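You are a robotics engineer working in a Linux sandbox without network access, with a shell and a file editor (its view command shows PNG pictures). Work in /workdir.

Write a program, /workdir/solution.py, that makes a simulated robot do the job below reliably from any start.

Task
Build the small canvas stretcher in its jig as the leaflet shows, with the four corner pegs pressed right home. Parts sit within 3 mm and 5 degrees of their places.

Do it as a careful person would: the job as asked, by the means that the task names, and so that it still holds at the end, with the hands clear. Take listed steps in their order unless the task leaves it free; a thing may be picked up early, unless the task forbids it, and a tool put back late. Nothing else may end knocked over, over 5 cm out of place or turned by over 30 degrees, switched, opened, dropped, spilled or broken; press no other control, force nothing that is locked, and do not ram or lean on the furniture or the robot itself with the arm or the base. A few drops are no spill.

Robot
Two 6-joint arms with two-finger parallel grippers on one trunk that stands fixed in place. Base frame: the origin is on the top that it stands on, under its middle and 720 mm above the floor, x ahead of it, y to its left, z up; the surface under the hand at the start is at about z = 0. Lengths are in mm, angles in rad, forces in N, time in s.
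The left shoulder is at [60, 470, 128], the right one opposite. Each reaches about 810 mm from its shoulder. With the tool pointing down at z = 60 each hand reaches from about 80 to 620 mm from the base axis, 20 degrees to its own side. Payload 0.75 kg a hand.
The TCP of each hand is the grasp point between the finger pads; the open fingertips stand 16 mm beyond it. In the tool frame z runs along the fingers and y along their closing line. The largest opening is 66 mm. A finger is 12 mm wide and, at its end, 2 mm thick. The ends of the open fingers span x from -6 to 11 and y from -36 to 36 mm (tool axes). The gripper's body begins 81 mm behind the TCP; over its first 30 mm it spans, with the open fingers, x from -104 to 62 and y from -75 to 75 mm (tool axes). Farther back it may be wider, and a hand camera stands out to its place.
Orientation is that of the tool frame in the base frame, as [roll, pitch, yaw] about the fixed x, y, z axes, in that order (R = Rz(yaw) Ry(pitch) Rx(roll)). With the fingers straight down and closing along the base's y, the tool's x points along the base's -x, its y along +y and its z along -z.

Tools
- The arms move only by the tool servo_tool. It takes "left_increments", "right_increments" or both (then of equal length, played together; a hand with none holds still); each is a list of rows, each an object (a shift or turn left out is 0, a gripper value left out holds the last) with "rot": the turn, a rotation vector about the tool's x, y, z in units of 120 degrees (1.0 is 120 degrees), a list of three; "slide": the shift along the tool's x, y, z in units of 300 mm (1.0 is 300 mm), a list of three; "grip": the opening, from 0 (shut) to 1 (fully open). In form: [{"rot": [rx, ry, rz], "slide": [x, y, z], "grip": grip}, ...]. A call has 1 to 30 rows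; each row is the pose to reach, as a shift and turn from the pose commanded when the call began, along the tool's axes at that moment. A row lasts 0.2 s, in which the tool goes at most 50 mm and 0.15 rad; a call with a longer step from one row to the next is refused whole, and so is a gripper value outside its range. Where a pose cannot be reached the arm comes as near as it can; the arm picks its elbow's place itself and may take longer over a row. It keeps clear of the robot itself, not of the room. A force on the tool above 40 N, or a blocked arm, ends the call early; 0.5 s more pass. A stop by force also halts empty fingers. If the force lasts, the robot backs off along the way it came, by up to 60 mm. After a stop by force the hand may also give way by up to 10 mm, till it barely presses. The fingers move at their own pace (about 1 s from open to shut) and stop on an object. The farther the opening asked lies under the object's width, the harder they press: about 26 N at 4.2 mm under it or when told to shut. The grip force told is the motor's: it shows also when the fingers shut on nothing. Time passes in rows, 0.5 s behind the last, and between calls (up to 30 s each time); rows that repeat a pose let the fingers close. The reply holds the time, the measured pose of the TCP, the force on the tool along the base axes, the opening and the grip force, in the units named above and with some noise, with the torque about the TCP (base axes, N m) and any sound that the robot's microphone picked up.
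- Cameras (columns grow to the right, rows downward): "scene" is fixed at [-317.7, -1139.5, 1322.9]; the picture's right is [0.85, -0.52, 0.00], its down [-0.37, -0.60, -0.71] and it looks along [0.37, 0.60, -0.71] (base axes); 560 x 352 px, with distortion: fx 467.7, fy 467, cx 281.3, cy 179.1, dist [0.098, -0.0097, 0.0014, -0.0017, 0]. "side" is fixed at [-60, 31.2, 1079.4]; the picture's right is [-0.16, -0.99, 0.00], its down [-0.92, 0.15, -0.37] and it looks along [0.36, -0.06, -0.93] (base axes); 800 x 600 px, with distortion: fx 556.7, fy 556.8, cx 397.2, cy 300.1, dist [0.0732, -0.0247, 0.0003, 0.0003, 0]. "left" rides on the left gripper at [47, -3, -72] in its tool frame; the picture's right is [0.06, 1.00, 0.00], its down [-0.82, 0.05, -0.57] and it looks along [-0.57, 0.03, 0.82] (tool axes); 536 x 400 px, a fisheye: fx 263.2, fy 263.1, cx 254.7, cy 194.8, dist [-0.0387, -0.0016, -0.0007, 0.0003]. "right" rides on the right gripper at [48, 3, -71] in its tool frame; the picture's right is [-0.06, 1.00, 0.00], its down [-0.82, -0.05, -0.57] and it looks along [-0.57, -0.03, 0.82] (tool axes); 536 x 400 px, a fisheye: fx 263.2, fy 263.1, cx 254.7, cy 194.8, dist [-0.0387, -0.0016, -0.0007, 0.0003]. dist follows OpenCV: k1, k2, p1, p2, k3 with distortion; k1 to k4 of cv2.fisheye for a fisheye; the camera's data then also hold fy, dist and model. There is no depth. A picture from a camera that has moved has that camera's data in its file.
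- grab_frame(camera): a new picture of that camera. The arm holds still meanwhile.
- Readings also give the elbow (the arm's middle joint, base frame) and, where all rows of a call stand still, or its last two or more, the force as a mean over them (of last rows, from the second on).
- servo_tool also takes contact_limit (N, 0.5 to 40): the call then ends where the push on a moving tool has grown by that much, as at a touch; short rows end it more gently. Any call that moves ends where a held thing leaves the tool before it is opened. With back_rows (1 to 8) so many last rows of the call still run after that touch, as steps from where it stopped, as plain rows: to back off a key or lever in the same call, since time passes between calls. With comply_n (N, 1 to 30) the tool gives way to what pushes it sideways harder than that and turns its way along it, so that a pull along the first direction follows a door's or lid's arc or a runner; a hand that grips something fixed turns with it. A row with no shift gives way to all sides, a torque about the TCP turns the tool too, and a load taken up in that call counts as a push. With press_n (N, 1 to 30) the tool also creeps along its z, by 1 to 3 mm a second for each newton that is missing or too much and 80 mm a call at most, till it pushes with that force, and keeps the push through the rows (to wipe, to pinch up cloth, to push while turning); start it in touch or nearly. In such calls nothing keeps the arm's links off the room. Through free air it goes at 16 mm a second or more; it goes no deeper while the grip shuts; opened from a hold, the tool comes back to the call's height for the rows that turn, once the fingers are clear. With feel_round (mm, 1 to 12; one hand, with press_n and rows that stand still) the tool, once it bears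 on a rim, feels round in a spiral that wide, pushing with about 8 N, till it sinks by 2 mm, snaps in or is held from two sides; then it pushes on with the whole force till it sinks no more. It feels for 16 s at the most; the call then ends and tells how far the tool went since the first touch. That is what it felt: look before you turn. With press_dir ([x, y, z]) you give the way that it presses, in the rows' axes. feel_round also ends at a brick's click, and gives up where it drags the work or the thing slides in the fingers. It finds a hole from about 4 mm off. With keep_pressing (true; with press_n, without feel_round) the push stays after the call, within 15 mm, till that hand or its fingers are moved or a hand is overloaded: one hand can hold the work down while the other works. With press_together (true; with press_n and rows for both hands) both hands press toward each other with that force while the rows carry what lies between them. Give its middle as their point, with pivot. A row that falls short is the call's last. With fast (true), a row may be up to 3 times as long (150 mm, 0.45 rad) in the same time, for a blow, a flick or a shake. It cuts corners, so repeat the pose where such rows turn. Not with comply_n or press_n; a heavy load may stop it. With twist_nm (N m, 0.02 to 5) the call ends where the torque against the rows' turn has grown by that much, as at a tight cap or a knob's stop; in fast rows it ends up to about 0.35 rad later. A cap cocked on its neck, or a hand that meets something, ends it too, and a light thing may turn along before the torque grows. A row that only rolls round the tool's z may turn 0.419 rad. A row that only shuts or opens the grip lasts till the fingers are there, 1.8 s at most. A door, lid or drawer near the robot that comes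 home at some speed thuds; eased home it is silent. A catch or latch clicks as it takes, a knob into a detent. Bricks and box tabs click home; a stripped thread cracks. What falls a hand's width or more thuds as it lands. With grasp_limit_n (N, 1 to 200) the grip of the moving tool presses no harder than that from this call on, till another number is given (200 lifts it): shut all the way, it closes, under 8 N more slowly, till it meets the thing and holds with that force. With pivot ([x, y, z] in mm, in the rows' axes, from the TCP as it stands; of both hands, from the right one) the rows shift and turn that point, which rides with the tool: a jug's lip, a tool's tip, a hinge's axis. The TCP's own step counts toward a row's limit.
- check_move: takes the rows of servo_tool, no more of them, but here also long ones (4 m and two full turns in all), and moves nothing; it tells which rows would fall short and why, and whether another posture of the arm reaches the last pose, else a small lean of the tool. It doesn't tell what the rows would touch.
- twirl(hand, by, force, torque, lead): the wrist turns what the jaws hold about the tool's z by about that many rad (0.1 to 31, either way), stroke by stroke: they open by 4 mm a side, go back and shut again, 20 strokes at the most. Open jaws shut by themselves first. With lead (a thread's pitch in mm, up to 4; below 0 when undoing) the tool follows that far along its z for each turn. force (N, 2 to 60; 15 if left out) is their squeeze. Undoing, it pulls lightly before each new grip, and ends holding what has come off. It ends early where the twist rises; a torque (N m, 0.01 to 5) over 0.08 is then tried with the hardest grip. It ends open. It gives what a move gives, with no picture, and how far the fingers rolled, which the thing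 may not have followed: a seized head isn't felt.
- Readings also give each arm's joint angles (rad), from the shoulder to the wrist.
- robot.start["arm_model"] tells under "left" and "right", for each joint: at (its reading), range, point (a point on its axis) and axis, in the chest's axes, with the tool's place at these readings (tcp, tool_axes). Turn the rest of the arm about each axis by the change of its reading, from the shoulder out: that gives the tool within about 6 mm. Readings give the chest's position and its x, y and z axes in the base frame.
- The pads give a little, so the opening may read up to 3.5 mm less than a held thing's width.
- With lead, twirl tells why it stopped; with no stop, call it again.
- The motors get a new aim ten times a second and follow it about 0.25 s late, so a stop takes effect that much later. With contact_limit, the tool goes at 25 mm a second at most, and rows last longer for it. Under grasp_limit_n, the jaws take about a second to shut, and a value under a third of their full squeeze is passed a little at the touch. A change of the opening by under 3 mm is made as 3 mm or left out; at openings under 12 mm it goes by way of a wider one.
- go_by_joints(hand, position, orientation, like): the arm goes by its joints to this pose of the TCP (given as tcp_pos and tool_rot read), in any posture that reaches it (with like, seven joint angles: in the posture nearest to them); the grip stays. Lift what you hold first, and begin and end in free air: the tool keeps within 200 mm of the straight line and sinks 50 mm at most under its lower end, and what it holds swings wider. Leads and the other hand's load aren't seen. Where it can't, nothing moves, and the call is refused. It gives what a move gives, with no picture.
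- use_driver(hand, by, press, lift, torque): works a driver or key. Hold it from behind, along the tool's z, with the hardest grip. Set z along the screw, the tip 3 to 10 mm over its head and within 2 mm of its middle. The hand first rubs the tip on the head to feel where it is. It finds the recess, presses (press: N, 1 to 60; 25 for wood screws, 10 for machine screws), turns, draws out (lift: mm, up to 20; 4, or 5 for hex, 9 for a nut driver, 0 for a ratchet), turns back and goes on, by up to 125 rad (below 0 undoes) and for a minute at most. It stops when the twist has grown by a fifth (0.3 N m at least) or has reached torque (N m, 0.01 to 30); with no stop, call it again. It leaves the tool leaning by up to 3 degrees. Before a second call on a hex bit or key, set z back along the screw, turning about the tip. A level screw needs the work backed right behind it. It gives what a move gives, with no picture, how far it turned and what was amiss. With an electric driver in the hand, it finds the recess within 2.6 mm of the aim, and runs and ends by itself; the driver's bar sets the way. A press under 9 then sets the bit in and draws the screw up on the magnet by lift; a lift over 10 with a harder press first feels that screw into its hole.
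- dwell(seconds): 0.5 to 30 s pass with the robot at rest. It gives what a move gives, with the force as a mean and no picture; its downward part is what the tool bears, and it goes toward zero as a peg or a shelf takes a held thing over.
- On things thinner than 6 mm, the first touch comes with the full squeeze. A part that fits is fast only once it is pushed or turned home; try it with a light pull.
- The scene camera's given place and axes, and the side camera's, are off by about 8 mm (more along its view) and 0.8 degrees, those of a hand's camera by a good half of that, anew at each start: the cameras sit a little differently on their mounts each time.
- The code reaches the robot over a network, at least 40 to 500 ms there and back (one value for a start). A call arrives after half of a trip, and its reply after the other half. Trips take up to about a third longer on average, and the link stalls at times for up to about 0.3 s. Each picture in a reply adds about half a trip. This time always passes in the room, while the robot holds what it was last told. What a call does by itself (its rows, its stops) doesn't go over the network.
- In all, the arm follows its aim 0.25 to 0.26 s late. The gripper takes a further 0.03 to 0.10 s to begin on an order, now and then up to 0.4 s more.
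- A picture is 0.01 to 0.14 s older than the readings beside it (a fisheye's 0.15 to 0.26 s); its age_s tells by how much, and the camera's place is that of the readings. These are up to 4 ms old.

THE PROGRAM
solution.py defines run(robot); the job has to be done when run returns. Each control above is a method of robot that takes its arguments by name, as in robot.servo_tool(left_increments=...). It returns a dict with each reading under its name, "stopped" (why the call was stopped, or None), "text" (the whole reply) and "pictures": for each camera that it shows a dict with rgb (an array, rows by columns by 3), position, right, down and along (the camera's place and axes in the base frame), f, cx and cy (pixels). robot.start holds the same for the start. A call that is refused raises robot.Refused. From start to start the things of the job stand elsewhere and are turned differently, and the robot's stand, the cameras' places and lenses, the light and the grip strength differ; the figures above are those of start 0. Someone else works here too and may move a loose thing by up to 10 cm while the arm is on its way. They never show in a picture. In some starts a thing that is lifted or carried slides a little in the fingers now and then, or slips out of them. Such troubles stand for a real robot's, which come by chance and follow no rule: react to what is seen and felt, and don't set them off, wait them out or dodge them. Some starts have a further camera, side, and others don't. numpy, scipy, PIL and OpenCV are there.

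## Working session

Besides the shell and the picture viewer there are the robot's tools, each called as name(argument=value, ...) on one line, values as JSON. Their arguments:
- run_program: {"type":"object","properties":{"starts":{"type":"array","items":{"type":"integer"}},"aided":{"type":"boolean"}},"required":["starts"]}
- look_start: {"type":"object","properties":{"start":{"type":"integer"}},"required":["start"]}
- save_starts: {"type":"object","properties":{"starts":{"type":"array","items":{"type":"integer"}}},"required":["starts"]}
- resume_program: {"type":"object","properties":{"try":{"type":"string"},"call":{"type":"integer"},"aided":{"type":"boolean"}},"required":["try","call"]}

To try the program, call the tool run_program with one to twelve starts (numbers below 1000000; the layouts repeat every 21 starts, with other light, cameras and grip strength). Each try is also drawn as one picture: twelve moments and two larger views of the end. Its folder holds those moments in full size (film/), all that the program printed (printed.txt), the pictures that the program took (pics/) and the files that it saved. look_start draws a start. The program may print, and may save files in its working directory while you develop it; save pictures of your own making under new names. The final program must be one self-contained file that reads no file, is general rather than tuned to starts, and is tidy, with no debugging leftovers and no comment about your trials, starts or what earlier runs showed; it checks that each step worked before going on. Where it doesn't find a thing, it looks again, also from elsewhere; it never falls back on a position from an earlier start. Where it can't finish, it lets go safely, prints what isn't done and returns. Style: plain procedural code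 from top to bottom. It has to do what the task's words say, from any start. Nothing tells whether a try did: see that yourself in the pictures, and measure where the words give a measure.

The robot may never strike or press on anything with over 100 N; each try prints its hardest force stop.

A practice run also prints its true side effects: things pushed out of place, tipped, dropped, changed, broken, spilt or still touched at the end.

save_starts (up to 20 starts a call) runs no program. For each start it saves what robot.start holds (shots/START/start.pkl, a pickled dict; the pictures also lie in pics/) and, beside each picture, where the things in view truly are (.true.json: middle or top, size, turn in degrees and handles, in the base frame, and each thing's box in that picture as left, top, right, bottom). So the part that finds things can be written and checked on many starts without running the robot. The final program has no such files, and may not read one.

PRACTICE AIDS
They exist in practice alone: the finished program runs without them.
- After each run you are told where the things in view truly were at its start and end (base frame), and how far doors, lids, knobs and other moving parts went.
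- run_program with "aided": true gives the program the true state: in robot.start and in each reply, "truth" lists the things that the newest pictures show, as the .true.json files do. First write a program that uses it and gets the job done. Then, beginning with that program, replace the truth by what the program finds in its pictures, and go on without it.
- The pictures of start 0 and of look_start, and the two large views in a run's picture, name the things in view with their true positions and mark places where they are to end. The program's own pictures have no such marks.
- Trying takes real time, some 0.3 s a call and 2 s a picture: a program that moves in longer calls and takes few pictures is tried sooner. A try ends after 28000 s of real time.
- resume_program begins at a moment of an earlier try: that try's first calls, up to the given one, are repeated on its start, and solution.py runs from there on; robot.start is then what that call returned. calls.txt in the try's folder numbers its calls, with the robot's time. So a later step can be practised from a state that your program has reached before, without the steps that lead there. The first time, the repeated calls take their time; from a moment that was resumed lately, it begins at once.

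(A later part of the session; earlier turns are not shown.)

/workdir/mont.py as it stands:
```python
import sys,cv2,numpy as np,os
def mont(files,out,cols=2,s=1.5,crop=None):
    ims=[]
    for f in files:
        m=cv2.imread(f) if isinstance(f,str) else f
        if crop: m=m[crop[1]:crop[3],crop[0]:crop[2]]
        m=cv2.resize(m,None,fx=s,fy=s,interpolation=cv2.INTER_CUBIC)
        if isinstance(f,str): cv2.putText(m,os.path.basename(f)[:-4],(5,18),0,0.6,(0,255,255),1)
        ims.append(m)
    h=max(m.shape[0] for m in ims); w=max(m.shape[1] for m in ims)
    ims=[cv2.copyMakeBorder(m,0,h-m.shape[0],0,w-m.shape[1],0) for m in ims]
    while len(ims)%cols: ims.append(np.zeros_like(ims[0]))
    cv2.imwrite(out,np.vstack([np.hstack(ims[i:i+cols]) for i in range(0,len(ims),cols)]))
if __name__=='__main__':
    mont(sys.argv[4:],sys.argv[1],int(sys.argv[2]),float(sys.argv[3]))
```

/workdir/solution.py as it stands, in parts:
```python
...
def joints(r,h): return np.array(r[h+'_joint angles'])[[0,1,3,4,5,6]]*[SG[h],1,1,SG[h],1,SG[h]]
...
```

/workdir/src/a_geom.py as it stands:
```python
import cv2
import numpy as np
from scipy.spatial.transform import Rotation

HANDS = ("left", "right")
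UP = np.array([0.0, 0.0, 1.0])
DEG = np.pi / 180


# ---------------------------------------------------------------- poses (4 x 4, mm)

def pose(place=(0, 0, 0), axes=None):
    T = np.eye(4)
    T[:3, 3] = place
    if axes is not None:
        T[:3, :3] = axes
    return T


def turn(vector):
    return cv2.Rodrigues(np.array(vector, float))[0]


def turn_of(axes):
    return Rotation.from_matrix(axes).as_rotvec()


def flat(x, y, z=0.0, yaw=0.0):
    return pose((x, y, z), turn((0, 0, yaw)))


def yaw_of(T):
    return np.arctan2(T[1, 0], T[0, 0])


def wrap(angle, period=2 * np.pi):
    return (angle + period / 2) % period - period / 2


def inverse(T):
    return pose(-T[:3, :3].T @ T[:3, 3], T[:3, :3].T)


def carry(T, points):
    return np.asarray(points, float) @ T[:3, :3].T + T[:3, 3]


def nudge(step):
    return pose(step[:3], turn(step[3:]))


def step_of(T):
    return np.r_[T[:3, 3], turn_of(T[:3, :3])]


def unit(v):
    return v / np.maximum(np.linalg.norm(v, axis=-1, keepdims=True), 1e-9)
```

View /workdir/w/a.png

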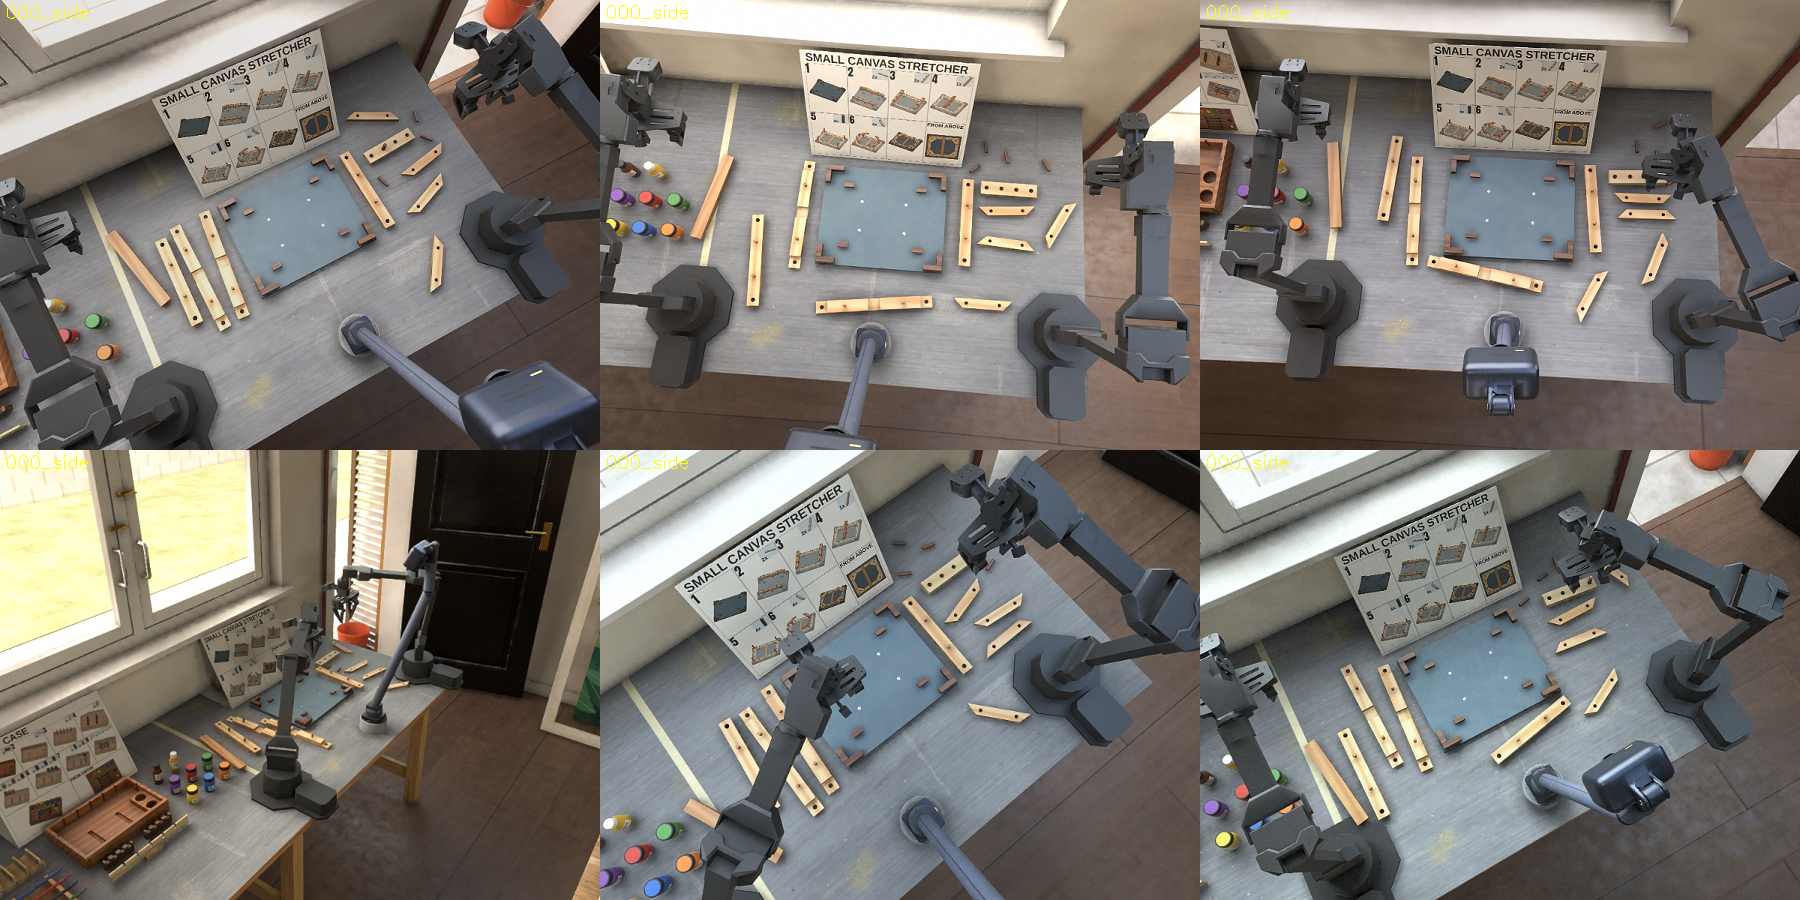

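```bash
cd /workdir; cat > src/d_arm.py <<'E'


# ---------------------------------------------------------------- arms

SHOULDER = {"left": np.array([60.0, 470, 128]), "right": np.array([60.0, -470, 128])}
UPPER_ARM, FOREARM, HAND = np.array([59.55, 0, 300]), 300.0, 199.8
JOINT_RANGE = np.array([(-2.2, -1.6, 0.45, -2.6, 0.2, -2.9), (2.2, 1.13, 2.95, 2.6, 2.05, 2.9)])
# How far a joint's aim must lead before it moves, and how far its load pulls it off its aim.
DEAD_BAND = np.array([6.5, 16, 12, 4, 5, 8]) / 1000
SAG = np.array([0, 22, 9, 0, 0, 0]) / 1000
DITHER = [(1.3 - 0.08 * k) * (-1) ** (k // 2) for k in range(10)] + [0, 0]
FULL_OPENING = 66.0


def about_y(angle):
    c, s = np.cos(angle), np.sin(angle)
    return np.array([[c, 0, s], [0, 1, 0], [-s, 0, c]])


def about_z(angle):
    c, s = np.cos(angle), np.sin(angle)
    return np.array([[c, -s, 0], [s, c, 0], [0, 0, 1]])


def downward(heading, lean=0.0):
    """Tool axes with the camera facing along heading and the fingers leaning that way."""
    return about_z(heading) @ about_y(np.pi - lean)


def tool_pose(hand, q):
    upper = about_z(q[0]) @ about_y(q[1])
    fore = upper @ about_y(q[2])
    axes = fore @ about_z(q[3]) @ about_y(q[4]) @ about_z(q[5])
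    return pose(SHOULDER[hand] + upper @ UPPER_ARM + fore[:, 2] * FOREARM + axes[:, 2] * HAND, axes)


def joints_for(hand, T):
    """The joints for a tool pose, elbow up; a straight elbow where it is out of reach."""
    wrist = T[:3, 3] - T[:3, 2] * HAND - SHOULDER[hand]
    upper, crank = np.linalg.norm(UPPER_ARM), np.arctan2(UPPER_ARM[0], UPPER_ARM[2])
    bend = np.arccos(min(1, max(-1, (wrist @ wrist - upper ** 2 - FOREARM ** 2) / (2 * upper * FOREARM))))
    swing = np.arctan2(wrist[1], wrist[0])
    lean = (np.arctan2(np.hypot(wrist[0], wrist[1]), wrist[2]) - crank
            - np.arctan2(FOREARM * np.sin(bend), upper + FOREARM * np.cos(bend)))
    rest = (about_z(swing) @ about_y(lean + bend + crank)).T @ T[:3, :3]
    return np.array([swing, lean, bend + crank, np.arctan2(rest[1, 2], rest[0, 2]), np.arccos(min(1, rest[2, 2])),
                     np.arctan2(rest[2, 1], -rest[2, 0])])


def joint_slopes(hand, q):
    """The step of the tool, in its own axes, for each radian of each joint."""
    back = inverse(tool_pose(hand, q))
    return np.array([step_of(back @ tool_pose(hand, q + 1e-5 * axis)) for axis in np.eye(6)]).T / 1e-5


def make_arm(robot, hand):
    arm = dict(hand=hand, offset=np.zeros(6), local=np.zeros(6), sag=SAG.copy(), sights=[],
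               doubt=np.diag(np.array([2, 2, 2, 4, 2.5, 2.5]) ** 2) * DEG ** 2)
    take_readings(arm, robot.start)
    picture = robot.grab_frame(camera=hand)["pictures"][hand]
    camera = pose(picture["position"], np.array([picture["right"], picture["down"], picture["along"]]).T)
    arm["mount"] = inverse(tool_pose(hand, arm["read"])) @ camera
    arm["mount"][:3, :3] = turn(turn_of(arm["mount"][:3, :3]))
    arm["aim"] = arm["read"] - arm["sag"]
    return arm


def take_readings(arm, reply):
    hand = arm["hand"]
    axes = Rotation.from_euler("xyz", reply[hand + "_tool_rot"]).as_matrix()
    arm.update(read=joints_for(hand, pose(reply[hand + "_tcp_pos"], axes)), opening=reply[hand + "_opening"],
               force=np.array(reply[hand + "_ft_force"]), stopped=reply.get("stopped"))


def joints_now(arm):
    """The true joints: the readings with what the pictures have shown of their errors."""
    return arm["read"] + arm["offset"] + arm["local"]


def tool_now(arm):
    return tool_pose(arm["hand"], joints_now(arm))


def aim_for(arm, q):
    return q - arm["offset"] - arm["local"] - arm["sag"]


def rows_for(arm, aims):
    back = inverse(tool_pose(arm["hand"], arm["aim"]))
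    steps = [step_of(back @ tool_pose(arm["hand"], aim)) for aim in aims]
    return [{"slide": (step[:3] / 300).tolist(), "rot": (step[3:] / (120 * DEG)).tolist()} for step in steps]


def stride(hand, a, b):
    """The step between two sets of joints, as a share of what one row may do."""
    step = step_of(inverse(tool_pose(hand, a)) @ tool_pose(hand, b))
    return max(np.linalg.norm(step[:3]) / 48, np.linalg.norm(step[3:]) / 0.143)


def play(robot, arm, aims, opening=None, **options):
    """Give the joints these aims, one a row. False if the robot stopped on the way."""
    aims = np.concatenate([np.linspace(a, b, int(stride(arm["hand"], a, b)) + 2)[1:]
                           for a, b in zip([arm["aim"], *aims], aims)])
    for first in range(0, len(aims), 30):
        rows = rows_for(arm, aims[first:first + 30])
        if opening is not None:
            rows[0]["grip"] = min(1.0, float(opening) / FULL_OPENING)
        take_readings(arm, robot.servo_tool(**{arm["hand"] + "_increments": rows}, **options))
        arm["aim"] = aims[first:first + 30][-1]
        if arm["stopped"]:
            arm["aim"] = arm["read"] - arm["sag"]
            return False
    return True


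def renew_aim(robot, arm):
    """Tell the arm, in free air, to be where it is, so that its aim is known again."""
    arm["aim"] = arm["read"] - arm["sag"]
    T = tool_pose(arm["hand"], arm["aim"])
    angles = Rotation.from_matrix(T[:3, :3]).as_euler("xyz")
    take_readings(arm, robot.go_by_joints(hand=arm["hand"], position=T[:3, 3].tolist(), orientation=angles.tolist()))


def follow(robot, arm, path, pace=0.85, opening=None, **options):
    """Go along a path of true joints, easing in and out, with each aim leading by its dead band."""
    path = np.array([joints_now(arm), *path])
    length = np.cumsum([0] + [stride(arm["hand"], a, b) + 1e-6 for a, b in zip(path, path[1:])])
    count = int(length[-1] / pace) + 3
    speed = np.minimum(np.minimum(np.arange(count) + 1, count - np.arange(count)), 3)
    marks = np.r_[0, np.cumsum(speed)] / speed.sum() * length[-1]
    way = np.array([np.interp(marks, length, joint) for joint in path.T]).T
    lead = np.clip(np.diff(way, axis=0) * count / 0.004, -1, 1) * DEAD_BAND
    aims = aim_for(arm, way[1:]) + lead
    first, last = aim_for(arm, way[0]) + 0.8 * lead[0], aim_for(arm, way[-1])
    return play(robot, arm, [first, *aims, aims[-1], last], opening, **options)


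def straight(arm, start, end):
    """True joints along a straight line of the tool."""
    shift, spin = end[:3, 3] - start[:3, 3], turn_of(end[:3, :3] @ start[:3, :3].T)
    shares = np.linspace(0, 1, int(np.linalg.norm(shift) / 15 + np.linalg.norm(spin) / 0.1) + 2)[1:]
    return [joints_for(arm["hand"], pose(start[:3, 3] + s * shift, turn(s * spin) @ start[:3, :3])) for s in shares]


def settle(robot, arm, q, within, tries=4):
    """Shake the joints free of their friction until the tool rests at these true joints."""
    for attempt in range(tries):
        if not play(robot, arm, [aim_for(arm, q) + share * DEAD_BAND for share in DITHER]):
            return False
        miss = step_of(inverse(tool_pose(arm["hand"], q)) @ tool_now(arm))
        arm["sag"] += (joints_now(arm) - q) * (0.8 if attempt == 0 else 0.5)
        if np.linalg.norm(miss * (1, 1, 0.5, 30, 30, 60)) < within:
            break
    return True


def set_fingers(robot, arm, opening, **options):
    return play(robot, arm, [arm["aim"]] * 2, opening, **options)
E
cat > x1.py <<'E'
import pickle
def polar(hand,az,r,z,spin=0,lean=0):
    s=-1 if hand=='left' else 1
    a=s*az*DEG
    return pose(SHOULDER[hand]*(1,1,0)+(r*np.cos(a),r*np.sin(a),z),downward(a+s*spin*DEG,lean*DEG))
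def run(robot):
    arms={h:make_arm(robot,h) for h in HANDS}; L=[]
    def go(a,T,o=None):
        q=joints_for(a['hand'],T); follow(robot,a,np.linspace(joints_now(a),q,12)[1:],opening=o); return q
    def snap(a,tag,q):
        p=robot.grab_frame(camera=a['hand'])['pictures'][a['hand']]
        L.append(dict(tag=tag,hand=a['hand'],pic=p,read=a['read'].copy(),want=q,opening=a['opening'],mount=a['mount'].copy()))
    for a in arms.values(): renew_aim(robot,a)
    for h in HANDS: go(arms[h],polar(h,-5,270,260),66)
    for h in HANDS:
        a=arms[h]
        for tag,P in (('s1',(15,250,250,0,-15)),('s2',(20,410,240,0,-10)),('s3',(95,220,250,0,-15)),('s4',(58,400,250,0,-10))):
            q=go(a,polar(h,*P)); snap(a,tag,q)
        q=go(a,polar(h,58,470,130,0,0)); settle(robot,a,q,9); snap(a,'j1',q)
        set_fingers(robot,a,28); play(robot,a,[a['aim']]*2); snap(a,'f',q)
        for tag,P in (('j2',(47,500,120,100,0)),('j3',(72,480,120,-95,0)),('j4',(60,540,110,0,25))):
            q=go(a,polar(h,*P),66); settle(robot,a,q,9); snap(a,tag,q)
        go(a,polar(h,-5,270,260))
    pickle.dump(L,open('log.pkl','wb'))
E
cat src/a_geom.py src/d_arm.py x1.py > solution.py; python3 - <<'E'
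exec(open('solution.py').read())
np.set_printoptions(precision=2,suppress=True)
for P in ((-5,270,260),(15,250,250,0,-15),(20,410,240,0,-10),(95,220,250,0,-15),(58,400,250,0,-10),(58,470,130,0,0),(47,500,120,100,0),(72,480,120,-95,0),(60,540,110,0,25)):
    T=polar('right',*P); q=joints_for('right',T); print(T[:3,3],q,np.abs(tool_pose('right',q)-T).max())
E
```

```text
[ 328.97 -493.53  260.  ] [-0.09 -0.29  1.77  0.    1.66  0.  ] 5.684341886080802e-14
[ 301.48 -405.3   250.  ] [ 0.26 -0.19  1.73 -0.    1.86 -0.  ] 2.842170943040401e-14
[ 445.27 -329.77  240.  ] [0.35 0.31 1.13 0.   1.88 0.  ] 5.684341886080802e-14
[  40.83 -250.84  250.  ] [ 1.66 -0.29  1.82  0.    1.87 -0.  ] 1.1368683772161603e-13
[ 271.97 -130.78  250.  ] [ 1.01  0.27  1.14 -0.    1.9   0.  ] 2.842170943040401e-14
[309.06 -71.42 130.  ] [ 1.01  0.41  1.33 -0.    1.4   0.  ] 1.1368683772161603e-13
[ 401.   -104.32  120.  ] [ 0.82  0.53  1.17  0.    1.45 -1.75] 5.684341886080802e-14
[208.33 -13.49 120.  ] [ 1.26  0.45  1.29 -0.    1.4   1.66] 5.684341886080802e-14
[330.    -2.35 110.  ] [ 1.05  0.39  1.49 -0.    0.83 -0.  ] 4.263256414560601e-14
```

run_program(starts=[0,1,3,4,6,7,9,11,13,14,16,19])

```text
start 0: the program ran to its end; ended at 109 s after 54 calls; force stops 0; side effects: none; picture: runs/008_start0/film.png
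truly, at the start (base frame, mm): long stretcher bar middle [310.0, 165.0, 17.0], turned 2.0 degrees; short stretcher bar middle [366.0, 280.0, 17.0], turned -1.0 degrees; long stretcher bar middle [314.0, 225.0, 17.0], turned 3.0 degrees; short stretcher bar middle [324.0, -264.0, 17.0], turned 7.0 degrees; cross bar middle [346.0, 344.0, 9.0], turned 177.0 degrees; small mitred brace middle [83.0, -262.0, 6.0], turned 141.0 degrees; small mitred brace middle [230.0, -424.0, 6.0], turned 112.0 degrees; small mitred brace middle [299.0, -389.0, 6.0], turned -89.0 degrees; small mitred brace middle [363.0, -403.0, 6.0], turned 91.0 degrees; corner peg middle [487.0, -279.0, 5.0], turned -119.0 degrees; corner peg middle [604.0, -276.0, 5.0], turned 166.0 degrees; corner peg middle [549.0, -361.0, 5.0], turned 164.0 degrees; corner peg middle [540.0, -427.0, 5.0], turned 55.0 degrees; green paint pot middle [323.0, 491.0, 28.0], turned -90.0 degrees; oil bottle middle [403.0, 563.0, 37.0], turned -90.0 degrees; red paint pot middle [323.0, 563.0, 28.0], turned -90.0 degrees
truly, at the end (base frame, mm): long stretcher bar middle [310.0, 165.0, 17.0], turned 2.0 degrees; short stretcher bar middle [366.0, 280.0, 17.0], turned -1.0 degrees; long stretcher bar middle [314.0, 225.0, 17.0], turned 3.0 degrees; short stretcher bar middle [324.0, -264.0, 17.0], turned 7.0 degrees; cross bar middle [346.0, 344.0, 9.0], turned 177.0 degrees; small mitred brace middle [83.0, -262.0, 6.0], turned 141.0 degrees; small mitred brace middle [230.0, -424.0, 6.0], turned 112.0 degrees; small mitred brace middle [299.0, -389.0, 6.0], turned -89.0 degrees; small mitred brace middle [363.0, -403.0, 6.0], turned 91.0 degrees; corner peg middle [487.0, -279.0, 5.0], turned -119.0 degrees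; corner peg middle [604.0, -276.0, 5.0], turned 166.0 degrees; corner peg middle [549.0, -361.0, 5.0], turned 164.0 degrees; corner peg middle [540.0, -427.0, 5.0], turned 55.0 degrees; green paint pot middle [323.0, 491.0, 28.0], turned -90.0 degrees; red paint pot middle [323.0, 563.0, 28.0], turned -90.0 degrees; orange paint pot middle [243.0, 491.0, 28.0], turned -90.0 degrees

start 1: the program ran to its end; ended at 118 s after 54 calls; force stops 0; side effects: none; picture: runs/008_start1/film.png
truly, at the start (base frame, mm): long stretcher bar middle [306.0, 221.0, 17.0], turned -2.0 degrees; short stretcher bar middle [425.0, 319.0, 17.0], turned 1.0 degrees; long stretcher bar middle [328.0, 273.0, 17.0], turned 0.0 degrees; short stretcher bar middle [142.0, -204.0, 17.0], turned 173.0 degrees; cross bar middle [393.0, 415.0, 9.0], turned 157.0 degrees; small mitred brace middle [48.0, -313.0, 6.0], turned 180.0 degrees; small mitred brace middle [184.0, -353.0, 6.0], turned 68.0 degrees; small mitred brace middle [293.0, -367.0, 6.0], turned -99.0 degrees; small mitred brace middle [621.0, -319.0, 6.0], turned -125.0 degrees; corner peg middle [490.0, -250.0, 5.0], turned 98.0 degrees; corner peg middle [496.0, -292.0, 5.0], turned 124.0 degrees; corner peg middle [364.0, -303.0, 5.0], turned -22.0 degrees; corner peg middle [516.0, -398.0, 5.0], turned 98.0 degrees; leaflet middle [597.0, 1.0, 133.0], turned -90.0 degrees; peg block middle [411.0, -296.0, 9.0], turned -101.0 degrees
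truly, at the end (base frame, mm): long stretcher bar middle [306.0, 221.0, 17.0], turned -2.0 degrees; short stretcher bar middle [425.0, 319.0, 17.0], turned 1.0 degrees; long stretcher bar middle [328.0, 273.0, 17.0], turned 0.0 degrees; short stretcher bar middle [142.0, -204.0, 17.0], turned 173.0 degrees; cross bar middle [393.0, 415.0, 9.0], turned 157.0 degrees; small mitred brace middle [48.0, -313.0, 6.0], turned 180.0 degrees; small mitred brace middle [184.0, -353.0, 6.0], turned 68.0 degrees; small mitred brace middle [293.0, -367.0, 6.0], turned -99.0 degrees; small mitred brace middle [621.0, -319.0, 6.0], turned -125.0 degrees; corner peg middle [490.0, -250.0, 5.0], turned 98.0 degrees; corner peg middle [496.0, -292.0, 5.0], turned 124.0 degrees; corner peg middle [364.0, -303.0, 5.0], turned -22.0 degrees; corner peg middle [516.0, -398.0, 5.0], turned 98.0 degrees; green paint pot middle [323.0, 541.0, 28.0], turned -90.0 degrees; orange paint pot middle [243.0, 541.0, 28.0], turned -90.0 degrees; red paint pot middle [323.0, 613.0, 28.0], turned -90.0 degrees

start 3: the program ran to its end; ended at 114 s after 54 calls; force stops 0; side effects: none; picture: runs/008_start3/film.png
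truly, at the start (base frame, mm): long stretcher bar middle [323.0, 213.0, 17.0], turned -4.0 degrees; short stretcher bar middle [240.0, 360.0, 17.0], turned 0.0 degrees; long stretcher bar middle [367.0, 284.0, 17.0], turned 1.0 degrees; short stretcher bar middle [137.0, -48.0, 17.0], turned -79.0 degrees; cross bar middle [252.0, 426.0, 9.0], turned 9.0 degrees; small mitred brace middle [432.0, -467.0, 6.0], turned -159.0 degrees; small mitred brace middle [132.0, -257.0, 6.0], turned 117.0 degrees; small mitred brace middle [290.0, -283.0, 6.0], turned -96.0 degrees; small mitred brace middle [362.0, -311.0, 6.0], turned 91.0 degrees; corner peg middle [459.0, -213.0, 5.0], turned -165.0 degrees; corner peg middle [502.0, -296.0, 5.0], turned 16.0 degrees; corner peg middle [524.0, -351.0, 5.0], turned 76.0 degrees; corner peg middle [418.0, -393.0, 24.0], turned -6.0 degrees; green paint pot middle [323.0, 541.0, 28.0], turned -90.0 degrees; oil bottle middle [403.0, 613.0, 37.0], turned -90.0 degrees; red paint pot middle [323.0, 613.0, 28.0], turned -90.0 degrees
truly, at the end (base frame, mm): long stretcher bar middle [323.0, 213.0, 17.0], turned -4.0 degrees; short stretcher bar middle [240.0, 360.0, 17.0], turned 0.0 degrees; long stretcher bar middle [367.0, 284.0, 17.0], turned 1.0 degrees; short stretcher bar middle [137.0, -48.0, 17.0], turned -79.0 degrees; cross bar middle [252.0, 426.0, 9.0], turned 9.0 degrees; small mitred brace middle [432.0, -467.0, 6.0], turned -159.0 degrees; small mitred brace middle [132.0, -257.0, 6.0], turned 117.0 degrees; small mitred brace middle [290.0, -283.0, 6.0], turned -96.0 degrees; small mitred brace middle [362.0, -311.0, 6.0], turned 91.0 degrees; corner peg middle [459.0, -213.0, 5.0], turned -165.0 degrees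; corner peg middle [502.0, -296.0, 5.0], turned 16.0 degrees; corner peg middle [524.0, -351.0, 5.0], turned 76.0 degrees; corner peg middle [418.0, -393.0, 24.0], turned -6.0 degrees; green paint pot middle [323.0, 541.0, 28.0], turned -90.0 degrees; orange paint pot middle [243.0, 541.0, 28.0], turned -90.0 degrees; red paint pot middle [323.0, 613.0, 28.0], turned -90.0 degrees

start 4: the program ran to its end; ended at 105 s after 54 calls; force stops 0; side effects: none; picture: runs/008_start4/film.png
truly, at the start (base frame, mm): long stretcher bar middle [371.0, 215.0, 17.0], turned 1.0 degrees; short stretcher bar middle [383.0, 348.0, 17.0], turned 5.0 degrees; long stretcher bar middle [352.0, 281.0, 17.0], turned -2.0 degrees; short stretcher bar middle [328.0, -212.0, 17.0], turned 0.0 degrees; cross bar middle [367.0, 443.0, 9.0], turned 169.0 degrees; small mitred brace middle [123.0, -247.0, 6.0], turned -132.0 degrees; small mitred brace middle [211.0, -351.0, 6.0], turned 91.0 degrees; small mitred brace middle [287.0, -337.0, 6.0], turned -68.0 degrees; small mitred brace middle [368.0, -334.0, 6.0], turned 90.0 degrees; corner peg middle [397.0, -180.0, 5.0], turned -116.0 degrees; corner peg middle [427.0, -314.0, 24.0], turned -6.0 degrees; corner peg middle [423.0, -354.0, 24.0], turned -6.0 degrees; corner peg middle [354.0, -456.0, 5.0], turned -139.0 degrees; green paint pot middle [323.0, 541.0, 28.0], turned -90.0 degrees; oil bottle middle [403.0, 613.0, 37.0], turned -90.0 degrees; peg block middle [425.0, -334.0, 9.0], turned -96.0 degrees
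truly, at the end (base frame, mm): long stretcher bar middle [371.0, 215.0, 17.0], turned 1.0 degrees; short stretcher bar middle [383.0, 348.0, 17.0], turned 5.0 degrees; long stretcher bar middle [352.0, 281.0, 17.0], turned -2.0 degrees; short stretcher bar middle [328.0, -212.0, 17.0], turned 0.0 degrees; cross bar middle [367.0, 443.0, 9.0], turned 169.0 degrees; small mitred brace middle [123.0, -247.0, 6.0], turned -132.0 degrees; small mitred brace middle [211.0, -351.0, 6.0], turned 91.0 degrees; small mitred brace middle [287.0, -337.0, 6.0], turned -68.0 degrees; small mitred brace middle [368.0, -334.0, 6.0], turned 90.0 degrees; corner peg middle [397.0, -180.0, 5.0], turned -116.0 degrees; corner peg middle [427.0, -314.0, 24.0], turned -6.0 degrees; corner peg middle [423.0, -354.0, 24.0], turned -6.0 degrees; corner peg middle [354.0, -456.0, 5.0], turned -139.0 degrees; green paint pot middle [323.0, 541.0, 28.0], turned -90.0 degrees; orange paint pot middle [243.0, 541.0, 28.0], turned -90.0 degrees; red paint pot middle [323.0, 613.0, 28.0], turned -90.0 degrees

start 6: the program ran to its end; ended at 109 s after 54 calls; force stops 0; side effects: none; picture: runs/008_start6/film.png
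truly, at the start (base frame, mm): long stretcher bar middle [334.0, 209.0, 17.0], turned -1.0 degrees; short stretcher bar middle [390.0, 347.0, 17.0], turned -1.0 degrees; long stretcher bar middle [242.0, 261.0, 17.0], turned 2.0 degrees; short stretcher bar middle [330.0, -223.0, 17.0], turned 0.0 degrees; cross bar middle [412.0, 434.0, 9.0], turned -161.0 degrees; small mitred brace middle [103.0, -266.0, 6.0], turned -29.0 degrees; small mitred brace middle [284.0, -339.0, 6.0], turned 113.0 degrees; small mitred brace middle [503.0, -465.0, 6.0], turned 162.0 degrees; small mitred brace middle [371.0, -349.0, 6.0], turned 88.0 degrees; corner peg middle [520.0, -309.0, 5.0], turned -167.0 degrees; corner peg middle [425.0, -314.0, 24.0], turned 5.0 degrees; corner peg middle [429.0, -354.0, 24.0], turned 5.0 degrees; corner peg middle [583.0, -271.0, 5.0], turned -157.0 degrees; green paint pot middle [323.0, 541.0, 28.0], turned -90.0 degrees; peg block middle [427.0, -334.0, 9.0], turned -85.0 degrees; oil bottle middle [403.0, 613.0, 37.0], turned -90.0 degrees
truly, at the end (base frame, mm): long stretcher bar middle [334.0, 209.0, 17.0], turned -1.0 degrees; short stretcher bar middle [390.0, 347.0, 17.0], turned -1.0 degrees; long stretcher bar middle [242.0, 261.0, 17.0], turned 2.0 degrees; short stretcher bar middle [330.0, -223.0, 17.0], turned 0.0 degrees; cross bar middle [412.0, 434.0, 9.0], turned -161.0 degrees; small mitred brace middle [103.0, -266.0, 6.0], turned -29.0 degrees; small mitred brace middle [284.0, -339.0, 6.0], turned 113.0 degrees; small mitred brace middle [503.0, -465.0, 6.0], turned 162.0 degrees; small mitred brace middle [371.0, -349.0, 6.0], turned 88.0 degrees; corner peg middle [520.0, -309.0, 5.0], turned -167.0 degrees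; corner peg middle [425.0, -314.0, 24.0], turned 5.0 degrees; corner peg middle [429.0, -354.0, 24.0], turned 5.0 degrees; corner peg middle [583.0, -271.0, 5.0], turned -157.0 degrees; green paint pot middle [323.0, 541.0, 28.0], turned -90.0 degrees; orange paint pot middle [243.0, 541.0, 28.0], turned -90.0 degrees; red paint pot middle [323.0, 613.0, 28.0], turned -90.0 degrees

start 7: the program ran to its end; ended at 116 s after 54 calls; force stops 0; side effects: none; picture: runs/008_start7/film.png
truly, at the start (base frame, mm): long stretcher bar middle [285.0, 218.0, 17.0], turned 1.0 degrees; short stretcher bar middle [303.0, 473.0, 17.0], turned 3.0 degrees; long stretcher bar middle [305.0, 278.0, 17.0], turned 2.0 degrees; short stretcher bar middle [348.0, -208.0, 17.0], turned 4.0 degrees; cross bar middle [432.0, 357.0, 9.0], turned -168.0 degrees; small mitred brace middle [66.0, -160.0, 6.0], turned -115.0 degrees; small mitred brace middle [253.0, -376.0, 6.0], turned 97.0 degrees; small mitred brace middle [315.0, -363.0, 6.0], turned -90.0 degrees; small mitred brace middle [364.0, -334.0, 6.0], turned 94.0 degrees; corner peg middle [471.0, -280.0, 5.0], turned -11.0 degrees; corner peg middle [587.0, -271.0, 5.0], turned 86.0 degrees; corner peg middle [404.0, -342.0, 5.0], turned 170.0 degrees; corner peg middle [531.0, -420.0, 5.0], turned 141.0 degrees; green paint pot middle [323.0, 541.0, 28.0], turned -90.0 degrees; oil bottle middle [403.0, 613.0, 37.0], turned -90.0 degrees; red paint pot middle [323.0, 613.0, 28.0], turned -90.0 degrees
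truly, at the end (base frame, mm): long stretcher bar middle [285.0, 218.0, 17.0], turned 1.0 degrees; short stretcher bar middle [303.0, 473.0, 17.0], turned 3.0 degrees; long stretcher bar middle [305.0, 278.0, 17.0], turned 2.0 degrees; short stretcher bar middle [348.0, -208.0, 17.0], turned 4.0 degrees; cross bar middle [432.0, 357.0, 9.0], turned -168.0 degrees; small mitred brace middle [66.0, -160.0, 6.0], turned -115.0 degrees; small mitred brace middle [253.0, -376.0, 6.0], turned 97.0 degrees; small mitred brace middle [315.0, -363.0, 6.0], turned -90.0 degrees; small mitred brace middle [364.0, -334.0, 6.0], turned 94.0 degrees; corner peg middle [471.0, -280.0, 5.0], turned -11.0 degrees; corner peg middle [587.0, -271.0, 5.0], turned 86.0 degrees; corner peg middle [404.0, -342.0, 5.0], turned 170.0 degrees; corner peg middle [531.0, -420.0, 5.0], turned 141.0 degrees; green paint pot middle [323.0, 541.0, 28.0], turned -90.0 degrees; orange paint pot middle [243.0, 541.0, 28.0], turned -90.0 degrees; red paint pot middle [323.0, 613.0, 28.0], turned -90.0 degrees

start 9: the program ran to its end; ended at 113 s after 54 calls; force stops 0; side effects: none; picture: runs/008_start9/film.png
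truly, at the start (base frame, mm): long stretcher bar middle [270.0, 222.0, 17.0], turned -1.0 degrees; short stretcher bar middle [278.0, 334.0, 17.0], turned 0.0 degrees; long stretcher bar middle [268.0, 280.0, 17.0], turned -3.0 degrees; short stretcher bar middle [310.0, -200.0, 17.0], turned -180.0 degrees; cross bar middle [250.0, 394.0, 9.0], turned 179.0 degrees; small mitred brace middle [45.0, -168.0, 6.0], turned -71.0 degrees; small mitred brace middle [195.0, -343.0, 6.0], turned 80.0 degrees; small mitred brace middle [13.0, -312.0, 6.0], turned -34.0 degrees; small mitred brace middle [467.0, -466.0, 6.0], turned 7.0 degrees; corner peg middle [531.0, -287.0, 5.0], turned -126.0 degrees; corner peg middle [351.0, -251.0, 5.0], turned -100.0 degrees; corner peg middle [296.0, -333.0, 24.0], turned 16.0 degrees; corner peg middle [401.0, -377.0, 5.0], turned -51.0 degrees; green paint pot middle [273.0, 541.0, 28.0], turned -90.0 degrees; oil bottle middle [353.0, 613.0, 37.0], turned -90.0 degrees; red paint pot middle [273.0, 613.0, 28.0], turned -90.0 degrees
truly, at the end (base frame, mm): long stretcher bar middle [270.0, 222.0, 17.0], turned -1.0 degrees; short stretcher bar middle [278.0, 334.0, 17.0], turned 0.0 degrees; long stretcher bar middle [268.0, 280.0, 17.0], turned -3.0 degrees; short stretcher bar middle [310.0, -200.0, 17.0], turned -180.0 degrees; cross bar middle [250.0, 394.0, 9.0], turned 179.0 degrees; small mitred brace middle [45.0, -168.0, 6.0], turned -71.0 degrees; small mitred brace middle [195.0, -343.0, 6.0], turned 80.0 degrees; small mitred brace middle [13.0, -312.0, 6.0], turned -34.0 degrees; small mitred brace middle [467.0, -466.0, 6.0], turned 7.0 degrees; corner peg middle [531.0, -287.0, 5.0], turned -126.0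 degrees; corner peg middle [351.0, -251.0, 5.0], turned -100.0 degrees; corner peg middle [296.0, -333.0, 24.0], turned 16.0 degrees; corner peg middle [401.0, -377.0, 5.0], turned -51.0 degrees; green paint pot middle [273.0, 541.0, 28.0], turned -90.0 degrees; oil bottle middle [353.0, 613.0, 37.0], turned -90.0 degrees; red paint pot middle [273.0, 613.0, 28.0], turned -90.0 degrees

start 11: the program ran to its end; ended at 107 s after 54 calls; force stops 0; side effects: none; picture: runs/008_start11/film.png
truly, at the start (base frame, mm): long stretcher bar middle [320.0, 216.0, 17.0], turned -5.0 degrees; short stretcher bar middle [328.0, 334.0, 17.0], turned 0.0 degrees; long stretcher bar middle [316.0, 284.0, 17.0], turned 2.0 degrees; short stretcher bar middle [323.0, -213.0, 17.0], turned 2.0 degrees; cross bar middle [408.0, 412.0, 9.0], turned -166.0 degrees; small mitred brace middle [62.0, -270.0, 6.0], turned 144.0 degrees; small mitred brace middle [231.0, -350.0, 6.0], turned 111.0 degrees; small mitred brace middle [510.0, -342.0, 6.0], turned -118.0 degrees; small mitred brace middle [321.0, -397.0, 6.0], turned 102.0 degrees; corner peg middle [324.0, -268.0, 5.0], turned -73.0 degrees; corner peg middle [403.0, -314.0, 24.0], turned 4.0 degrees; corner peg middle [381.0, -443.0, 5.0], turned -52.0 degrees; corner peg middle [453.0, -453.0, 5.0], turned 73.0 degrees; green paint pot middle [323.0, 541.0, 28.0], turned -90.0 degrees; oil bottle middle [403.0, 613.0, 37.0], turned -90.0 degrees; red paint pot middle [323.0, 613.0, 28.0], turned -90.0 degrees
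truly, at the end (base frame, mm): long stretcher bar middle [320.0, 216.0, 17.0], turned -5.0 degrees; short stretcher bar middle [328.0, 334.0, 17.0], turned 0.0 degrees; long stretcher bar middle [316.0, 284.0, 17.0], turned 2.0 degrees; short stretcher bar middle [323.0, -213.0, 17.0], turned 2.0 degrees; cross bar middle [408.0, 412.0, 9.0], turned -166.0 degrees; small mitred brace middle [62.0, -270.0, 6.0], turned 144.0 degrees; small mitred brace middle [231.0, -350.0, 6.0], turned 111.0 degrees; small mitred brace middle [510.0, -342.0, 6.0], turned -118.0 degrees; small mitred brace middle [321.0, -397.0, 6.0], turned 102.0 degrees; corner peg middle [324.0, -268.0, 5.0], turned -73.0 degrees; corner peg middle [403.0, -314.0, 24.0], turned 4.0 degrees; corner peg middle [381.0, -443.0, 5.0], turned -52.0 degrees; corner peg middle [453.0, -453.0, 5.0], turned 73.0 degrees; green paint pot middle [323.0, 541.0, 28.0], turned -90.0 degrees; orange paint pot middle [243.0, 541.0, 28.0], turned -90.0 degrees; red paint pot middle [323.0, 613.0, 28.0], turned -90.0 degrees

start 13: the program ran to its end; ended at 123 s after 54 calls; force stops 0; side effects: none; picture: runs/008_start13/film.png
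truly, at the start (base frame, mm): long stretcher bar middle [96.0, 2.0, 17.0], turned -83.0 degrees; short stretcher bar middle [189.0, 322.0, 17.0], turned 5.0 degrees; long stretcher bar middle [325.0, 218.0, 17.0], turned -1.0 degrees; short stretcher bar middle [333.0, -224.0, 17.0], turned 0.0 degrees; cross bar middle [352.0, 462.0, 9.0], turned 168.0 degrees; small mitred brace middle [119.0, -276.0, 6.0], turned 91.0 degrees; small mitred brace middle [349.0, -471.0, 6.0], turned -29.0 degrees; small mitred brace middle [284.0, -332.0, 6.0], turned -93.0 degrees; small mitred brace middle [373.0, -332.0, 6.0], turned 95.0 degrees; corner peg middle [490.0, -243.0, 5.0], turned -141.0 degrees; corner peg middle [558.0, -271.0, 5.0], turned -81.0 degrees; corner peg middle [530.0, -329.0, 5.0], turned 103.0 degrees; corner peg middle [514.0, -439.0, 5.0], turned 119.0 degrees; green paint pot middle [323.0, 541.0, 28.0], turned -90.0 degrees; oil bottle middle [403.0, 613.0, 37.0], turned -90.0 degrees; red paint pot middle [323.0, 613.0, 28.0], turned -90.0 degrees
truly, at the end (base frame, mm): long stretcher bar middle [96.0, 2.0, 17.0], turned -83.0 degrees; short stretcher bar middle [189.0, 322.0, 17.0], turned 5.0 degrees; long stretcher bar middle [325.0, 218.0, 17.0], turned -1.0 degrees; short stretcher bar middle [333.0, -224.0, 17.0], turned 0.0 degrees; cross bar middle [352.0, 462.0, 9.0], turned 168.0 degrees; small mitred brace middle [119.0, -276.0, 6.0], turned 91.0 degrees; small mitred brace middle [349.0, -471.0, 6.0], turned -29.0 degrees; small mitred brace middle [284.0, -332.0, 6.0], turned -93.0 degrees; small mitred brace middle [373.0, -332.0, 6.0], turned 95.0 degrees; corner peg middle [490.0, -243.0, 5.0], turned -141.0 degrees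; corner peg middle [558.0, -271.0, 5.0], turned -81.0 degrees; corner peg middle [530.0, -329.0, 5.0], turned 103.0 degrees; corner peg middle [514.0, -439.0, 5.0], turned 119.0 degrees; green paint pot middle [323.0, 541.0, 28.0], turned -90.0 degrees; orange paint pot middle [243.0, 541.0, 28.0], turned -90.0 degrees; red paint pot middle [323.0, 613.0, 28.0], turned -90.0 degrees

start 14: the program ran to its end; ended at 108 s after 54 calls; force stops 0; side effects: none; picture: runs/008_start14/film.png
truly, at the start (base frame, mm): long stretcher bar middle [148.0, 58.0, 17.0], turned 80.0 degrees; short stretcher bar middle [393.0, 324.0, 17.0], turned -4.0 degrees; long stretcher bar middle [310.0, 252.0, 17.0], turned 2.0 degrees; short stretcher bar middle [336.0, -215.0, 17.0], turned 4.0 degrees; cross bar middle [366.0, 470.0, 9.0], turned -171.0 degrees; small mitred brace middle [109.0, -212.0, 6.0], turned -27.0 degrees; small mitred brace middle [207.0, -379.0, 6.0], turned 158.0 degrees; small mitred brace middle [328.0, -356.0, 6.0], turned -89.0 degrees; small mitred brace middle [371.0, -346.0, 6.0], turned 90.0 degrees; corner peg middle [521.0, -334.0, 5.0], turned 97.0 degrees; corner peg middle [493.0, -388.0, 5.0], turned -87.0 degrees; corner peg middle [424.0, -426.0, 5.0], turned -153.0 degrees; corner peg middle [587.0, -397.0, 5.0], turned 27.0 degrees; green paint pot middle [323.0, 541.0, 28.0], turned -90.0 degrees; oil bottle middle [403.0, 613.0, 37.0], turned -90.0 degrees; red paint pot middle [323.0, 613.0, 28.0], turned -90.0 degrees
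truly, at the end (base frame, mm): long stretcher bar middle [148.0, 58.0, 17.0], turned 80.0 degrees; short stretcher bar middle [393.0, 324.0, 17.0], turned -4.0 degrees; long stretcher bar middle [310.0, 252.0, 17.0], turned 2.0 degrees; short stretcher bar middle [336.0, -215.0, 17.0], turned 4.0 degrees; cross bar middle [366.0, 470.0, 9.0], turned -171.0 degrees; small mitred brace middle [109.0, -212.0, 6.0], turned -27.0 degrees; small mitred brace middle [207.0, -379.0, 6.0], turned 158.0 degrees; small mitred brace middle [328.0, -356.0, 6.0], turned -89.0 degrees; small mitred brace middle [371.0, -346.0, 6.0], turned 90.0 degrees; corner peg middle [521.0, -334.0, 5.0], turned 97.0 degrees; corner peg middle [493.0, -388.0, 5.0], turned -87.0 degrees; corner peg middle [424.0, -426.0, 5.0], turned -153.0 degrees; corner peg middle [587.0, -397.0, 5.0], turned 27.0 degrees; green paint pot middle [323.0, 541.0, 28.0], turned -90.0 degrees; orange paint pot middle [243.0, 541.0, 28.0], turned -90.0 degrees; red paint pot middle [323.0, 613.0, 28.0], turned -90.0 degrees

start 16: the program ran to its end; ended at 120 s after 54 calls; force stops 0; side effects: none; picture: runs/008_start16/film.png
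truly, at the start (base frame, mm): long stretcher bar middle [207.0, 208.0, 17.0], turned 3.0 degrees; short stretcher bar middle [354.0, 360.0, 17.0], turned -10.0 degrees; long stretcher bar middle [319.0, 274.0, 17.0], turned 3.0 degrees; short stretcher bar middle [294.0, -218.0, 17.0], turned -5.0 degrees; cross bar middle [337.0, 457.0, 9.0], turned 169.0 degrees; small mitred brace middle [201.0, -345.0, 6.0], turned -103.0 degrees; small mitred brace middle [287.0, -355.0, 6.0], turned 81.0 degrees; small mitred brace middle [75.0, -300.0, 6.0], turned 58.0 degrees; small mitred brace middle [449.0, -466.0, 6.0], turned -18.0 degrees; corner peg middle [459.0, -200.0, 5.0], turned -147.0 degrees; corner peg middle [531.0, -242.0, 5.0], turned -104.0 degrees; corner peg middle [343.0, -292.0, 5.0], turned -165.0 degrees; corner peg middle [393.0, -281.0, 5.0], turned -175.0 degrees; peg block middle [433.0, -335.0, 9.0], turned -90.0 degrees; leaflet middle [592.0, 8.0, 133.0], turned -92.0 degrees
truly, at the end (base frame, mm): long stretcher bar middle [207.0, 208.0, 17.0], turned 3.0 degrees; short stretcher bar middle [354.0, 360.0, 17.0], turned -10.0 degrees; long stretcher bar middle [319.0, 274.0, 17.0], turned 3.0 degrees; short stretcher bar middle [294.0, -218.0, 17.0], turned -5.0 degrees; cross bar middle [337.0, 457.0, 9.0], turned 169.0 degrees; small mitred brace middle [201.0, -345.0, 6.0], turned -103.0 degrees; small mitred brace middle [287.0, -355.0, 6.0], turned 81.0 degrees; small mitred brace middle [75.0, -300.0, 6.0], turned 58.0 degrees; small mitred brace middle [449.0, -466.0, 6.0], turned -18.0 degrees; corner peg middle [459.0, -200.0, 5.0], turned -147.0 degrees; corner peg middle [531.0, -242.0, 5.0], turned -104.0 degrees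; corner peg middle [343.0, -292.0, 5.0], turned -165.0 degrees; corner peg middle [393.0, -281.0, 5.0], turned -175.0 degrees; green paint pot middle [323.0, 541.0, 28.0], turned -90.0 degrees; orange paint pot middle [243.0, 541.0, 28.0], turned -90.0 degrees; red paint pot middle [323.0, 613.0, 28.0], turned -90.0 degrees

start 19: the program ran to its end; ended at 137 s after 54 calls; force stops 0; side effects: none; picture: runs/008_start19/film.png
truly, at the start (base frame, mm): long stretcher bar middle [321.0, 113.0, 17.0], turned -2.0 degrees; short stretcher bar middle [340.0, 236.0, 17.0], turned -5.0 degrees; long stretcher bar middle [305.0, 176.0, 17.0], turned -179.0 degrees; short stretcher bar middle [318.0, -305.0, 17.0], turned 0.0 degrees; cross bar middle [242.0, 340.0, 9.0], turned 24.0 degrees; small mitred brace middle [74.0, -294.0, 6.0], turned 42.0 degrees; small mitred brace middle [265.0, -472.0, 6.0], turned 85.0 degrees; small mitred brace middle [208.0, -439.0, 6.0], turned -89.0 degrees; small mitred brace middle [341.0, -416.0, 6.0], turned 106.0 degrees; corner peg middle [501.0, -348.0, 5.0], turned -31.0 degrees; corner peg middle [578.0, -391.0, 5.0], turned 138.0 degrees; corner peg middle [526.0, -447.0, 5.0], turned -14.0 degrees; corner peg middle [383.0, -539.0, 5.0], turned -163.0 degrees; leaflet middle [596.0, -100.0, 133.0], turned -90.0 degrees; peg block middle [433.0, -435.0, 9.0], turned -90.0 degrees
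truly, at the end (base frame, mm): long stretcher bar middle [321.0, 113.0, 17.0], turned -2.0 degrees; short stretcher bar middle [340.0, 236.0, 17.0], turned -5.0 degrees; long stretcher bar middle [305.0, 176.0, 17.0], turned -179.0 degrees; short stretcher bar middle [318.0, -305.0, 17.0], turned 0.0 degrees; cross bar middle [242.0, 340.0, 9.0], turned 24.0 degrees; small mitred brace middle [74.0, -294.0, 6.0], turned 42.0 degrees; small mitred brace middle [265.0, -472.0, 6.0], turned 85.0 degrees; small mitred brace middle [208.0, -439.0, 6.0], turned -89.0 degrees; small mitred brace middle [341.0, -416.0, 6.0], turned 106.0 degrees; corner peg middle [501.0, -348.0, 5.0], turned -31.0 degrees; corner peg middle [578.0, -391.0, 5.0], turned 138.0 degrees; corner peg middle [526.0, -447.0, 5.0], turned -14.0 degrees; corner peg middle [383.0, -539.0, 5.0], turned -163.0 degrees; red paint pot middle [323.0, 513.0, 28.0], turned -90.0 degrees; green paint pot middle [323.0, 441.0, 28.0], turned -90.0 degrees; oil bottle middle [403.0, 513.0, 37.0], turned -90.0 degrees
```

```bash
cd /workdir; ls runs
```

```text
002_start0
003_start0
004_start2
004_start5
005_start2
006_start2
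007_start2
008_start0
008_start1
008_start11
008_start13
008_start14
008_start16
008_start19
008_start3
008_start4
008_start6
008_start7
008_start9
```

```bash
cd /workdir; ls runs/008_start9/pics | tr '\n' ' '; python3 mont.py w/a.png 4 0.9 $(ls runs/008_start9/pics/*_{left,right}.png | sort | tail -18 | sed -n '1,4p;10,17p'); head -30 runs/008_start9/calls.txt
```

```text
000_left.json 000_left.png 000_right.json 000_right.png 000_scene.json 000_scene.png 000_side.json 000_side.png 001_left.json 001_left.png 002_right.json 002_right.png 009_left.json 009_left.png 012_left.json 012_left.png 014_left.json 014_left.png 017_left.json 017_left.png 021_left.json 021_left.png 024_left.json 024_left.png 028_left.json 028_left.png 032_left.json 032_left.png 036_left.json 036_left.png 040_right.json 040_right.png 043_right.json 043_right.png 045_right.json 045_right.png 048_right.json 048_right.png 052_right.json 052_right.png 055_right.json 055_right.png 059_right.json 059_right.png 063_right.json 063_right.png 067_right.json 067_right.png 1 0.1 s grab_frame
2 0.5 s grab_frame
3 1.5 s go_by_joints
4 2.4 s go_by_joints
5 4.7 s servo_tool
6 6.6 s servo_tool
7 9.1 s servo_tool
8 9.3 s grab_frame
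9 12.1 s servo_tool
10 12.3 s grab_frame
11 16.6 s servo_tool
12 16.8 s grab_frame
13 20.0 s servo_tool
14 20.2 s grab_frame
15 22.9 s servo_tool
16 26.0 s servo_tool
17 26.2 s grab_frame
18 28.1 s servo_tool
19 29.2 s servo_tool
20 29.4 s grab_frame
21 33.8 s servo_tool
22 36.9 s servo_tool
23 37.1 s grab_frame
24 44.0 s servo_tool
25 47.1 s servo_tool
26 47.3 s grab_frame
27 51.8 s servo_tool
28 54.9 s servo_tool
29 55.1 s grab_frame
30 59.7 s servo_tool
```

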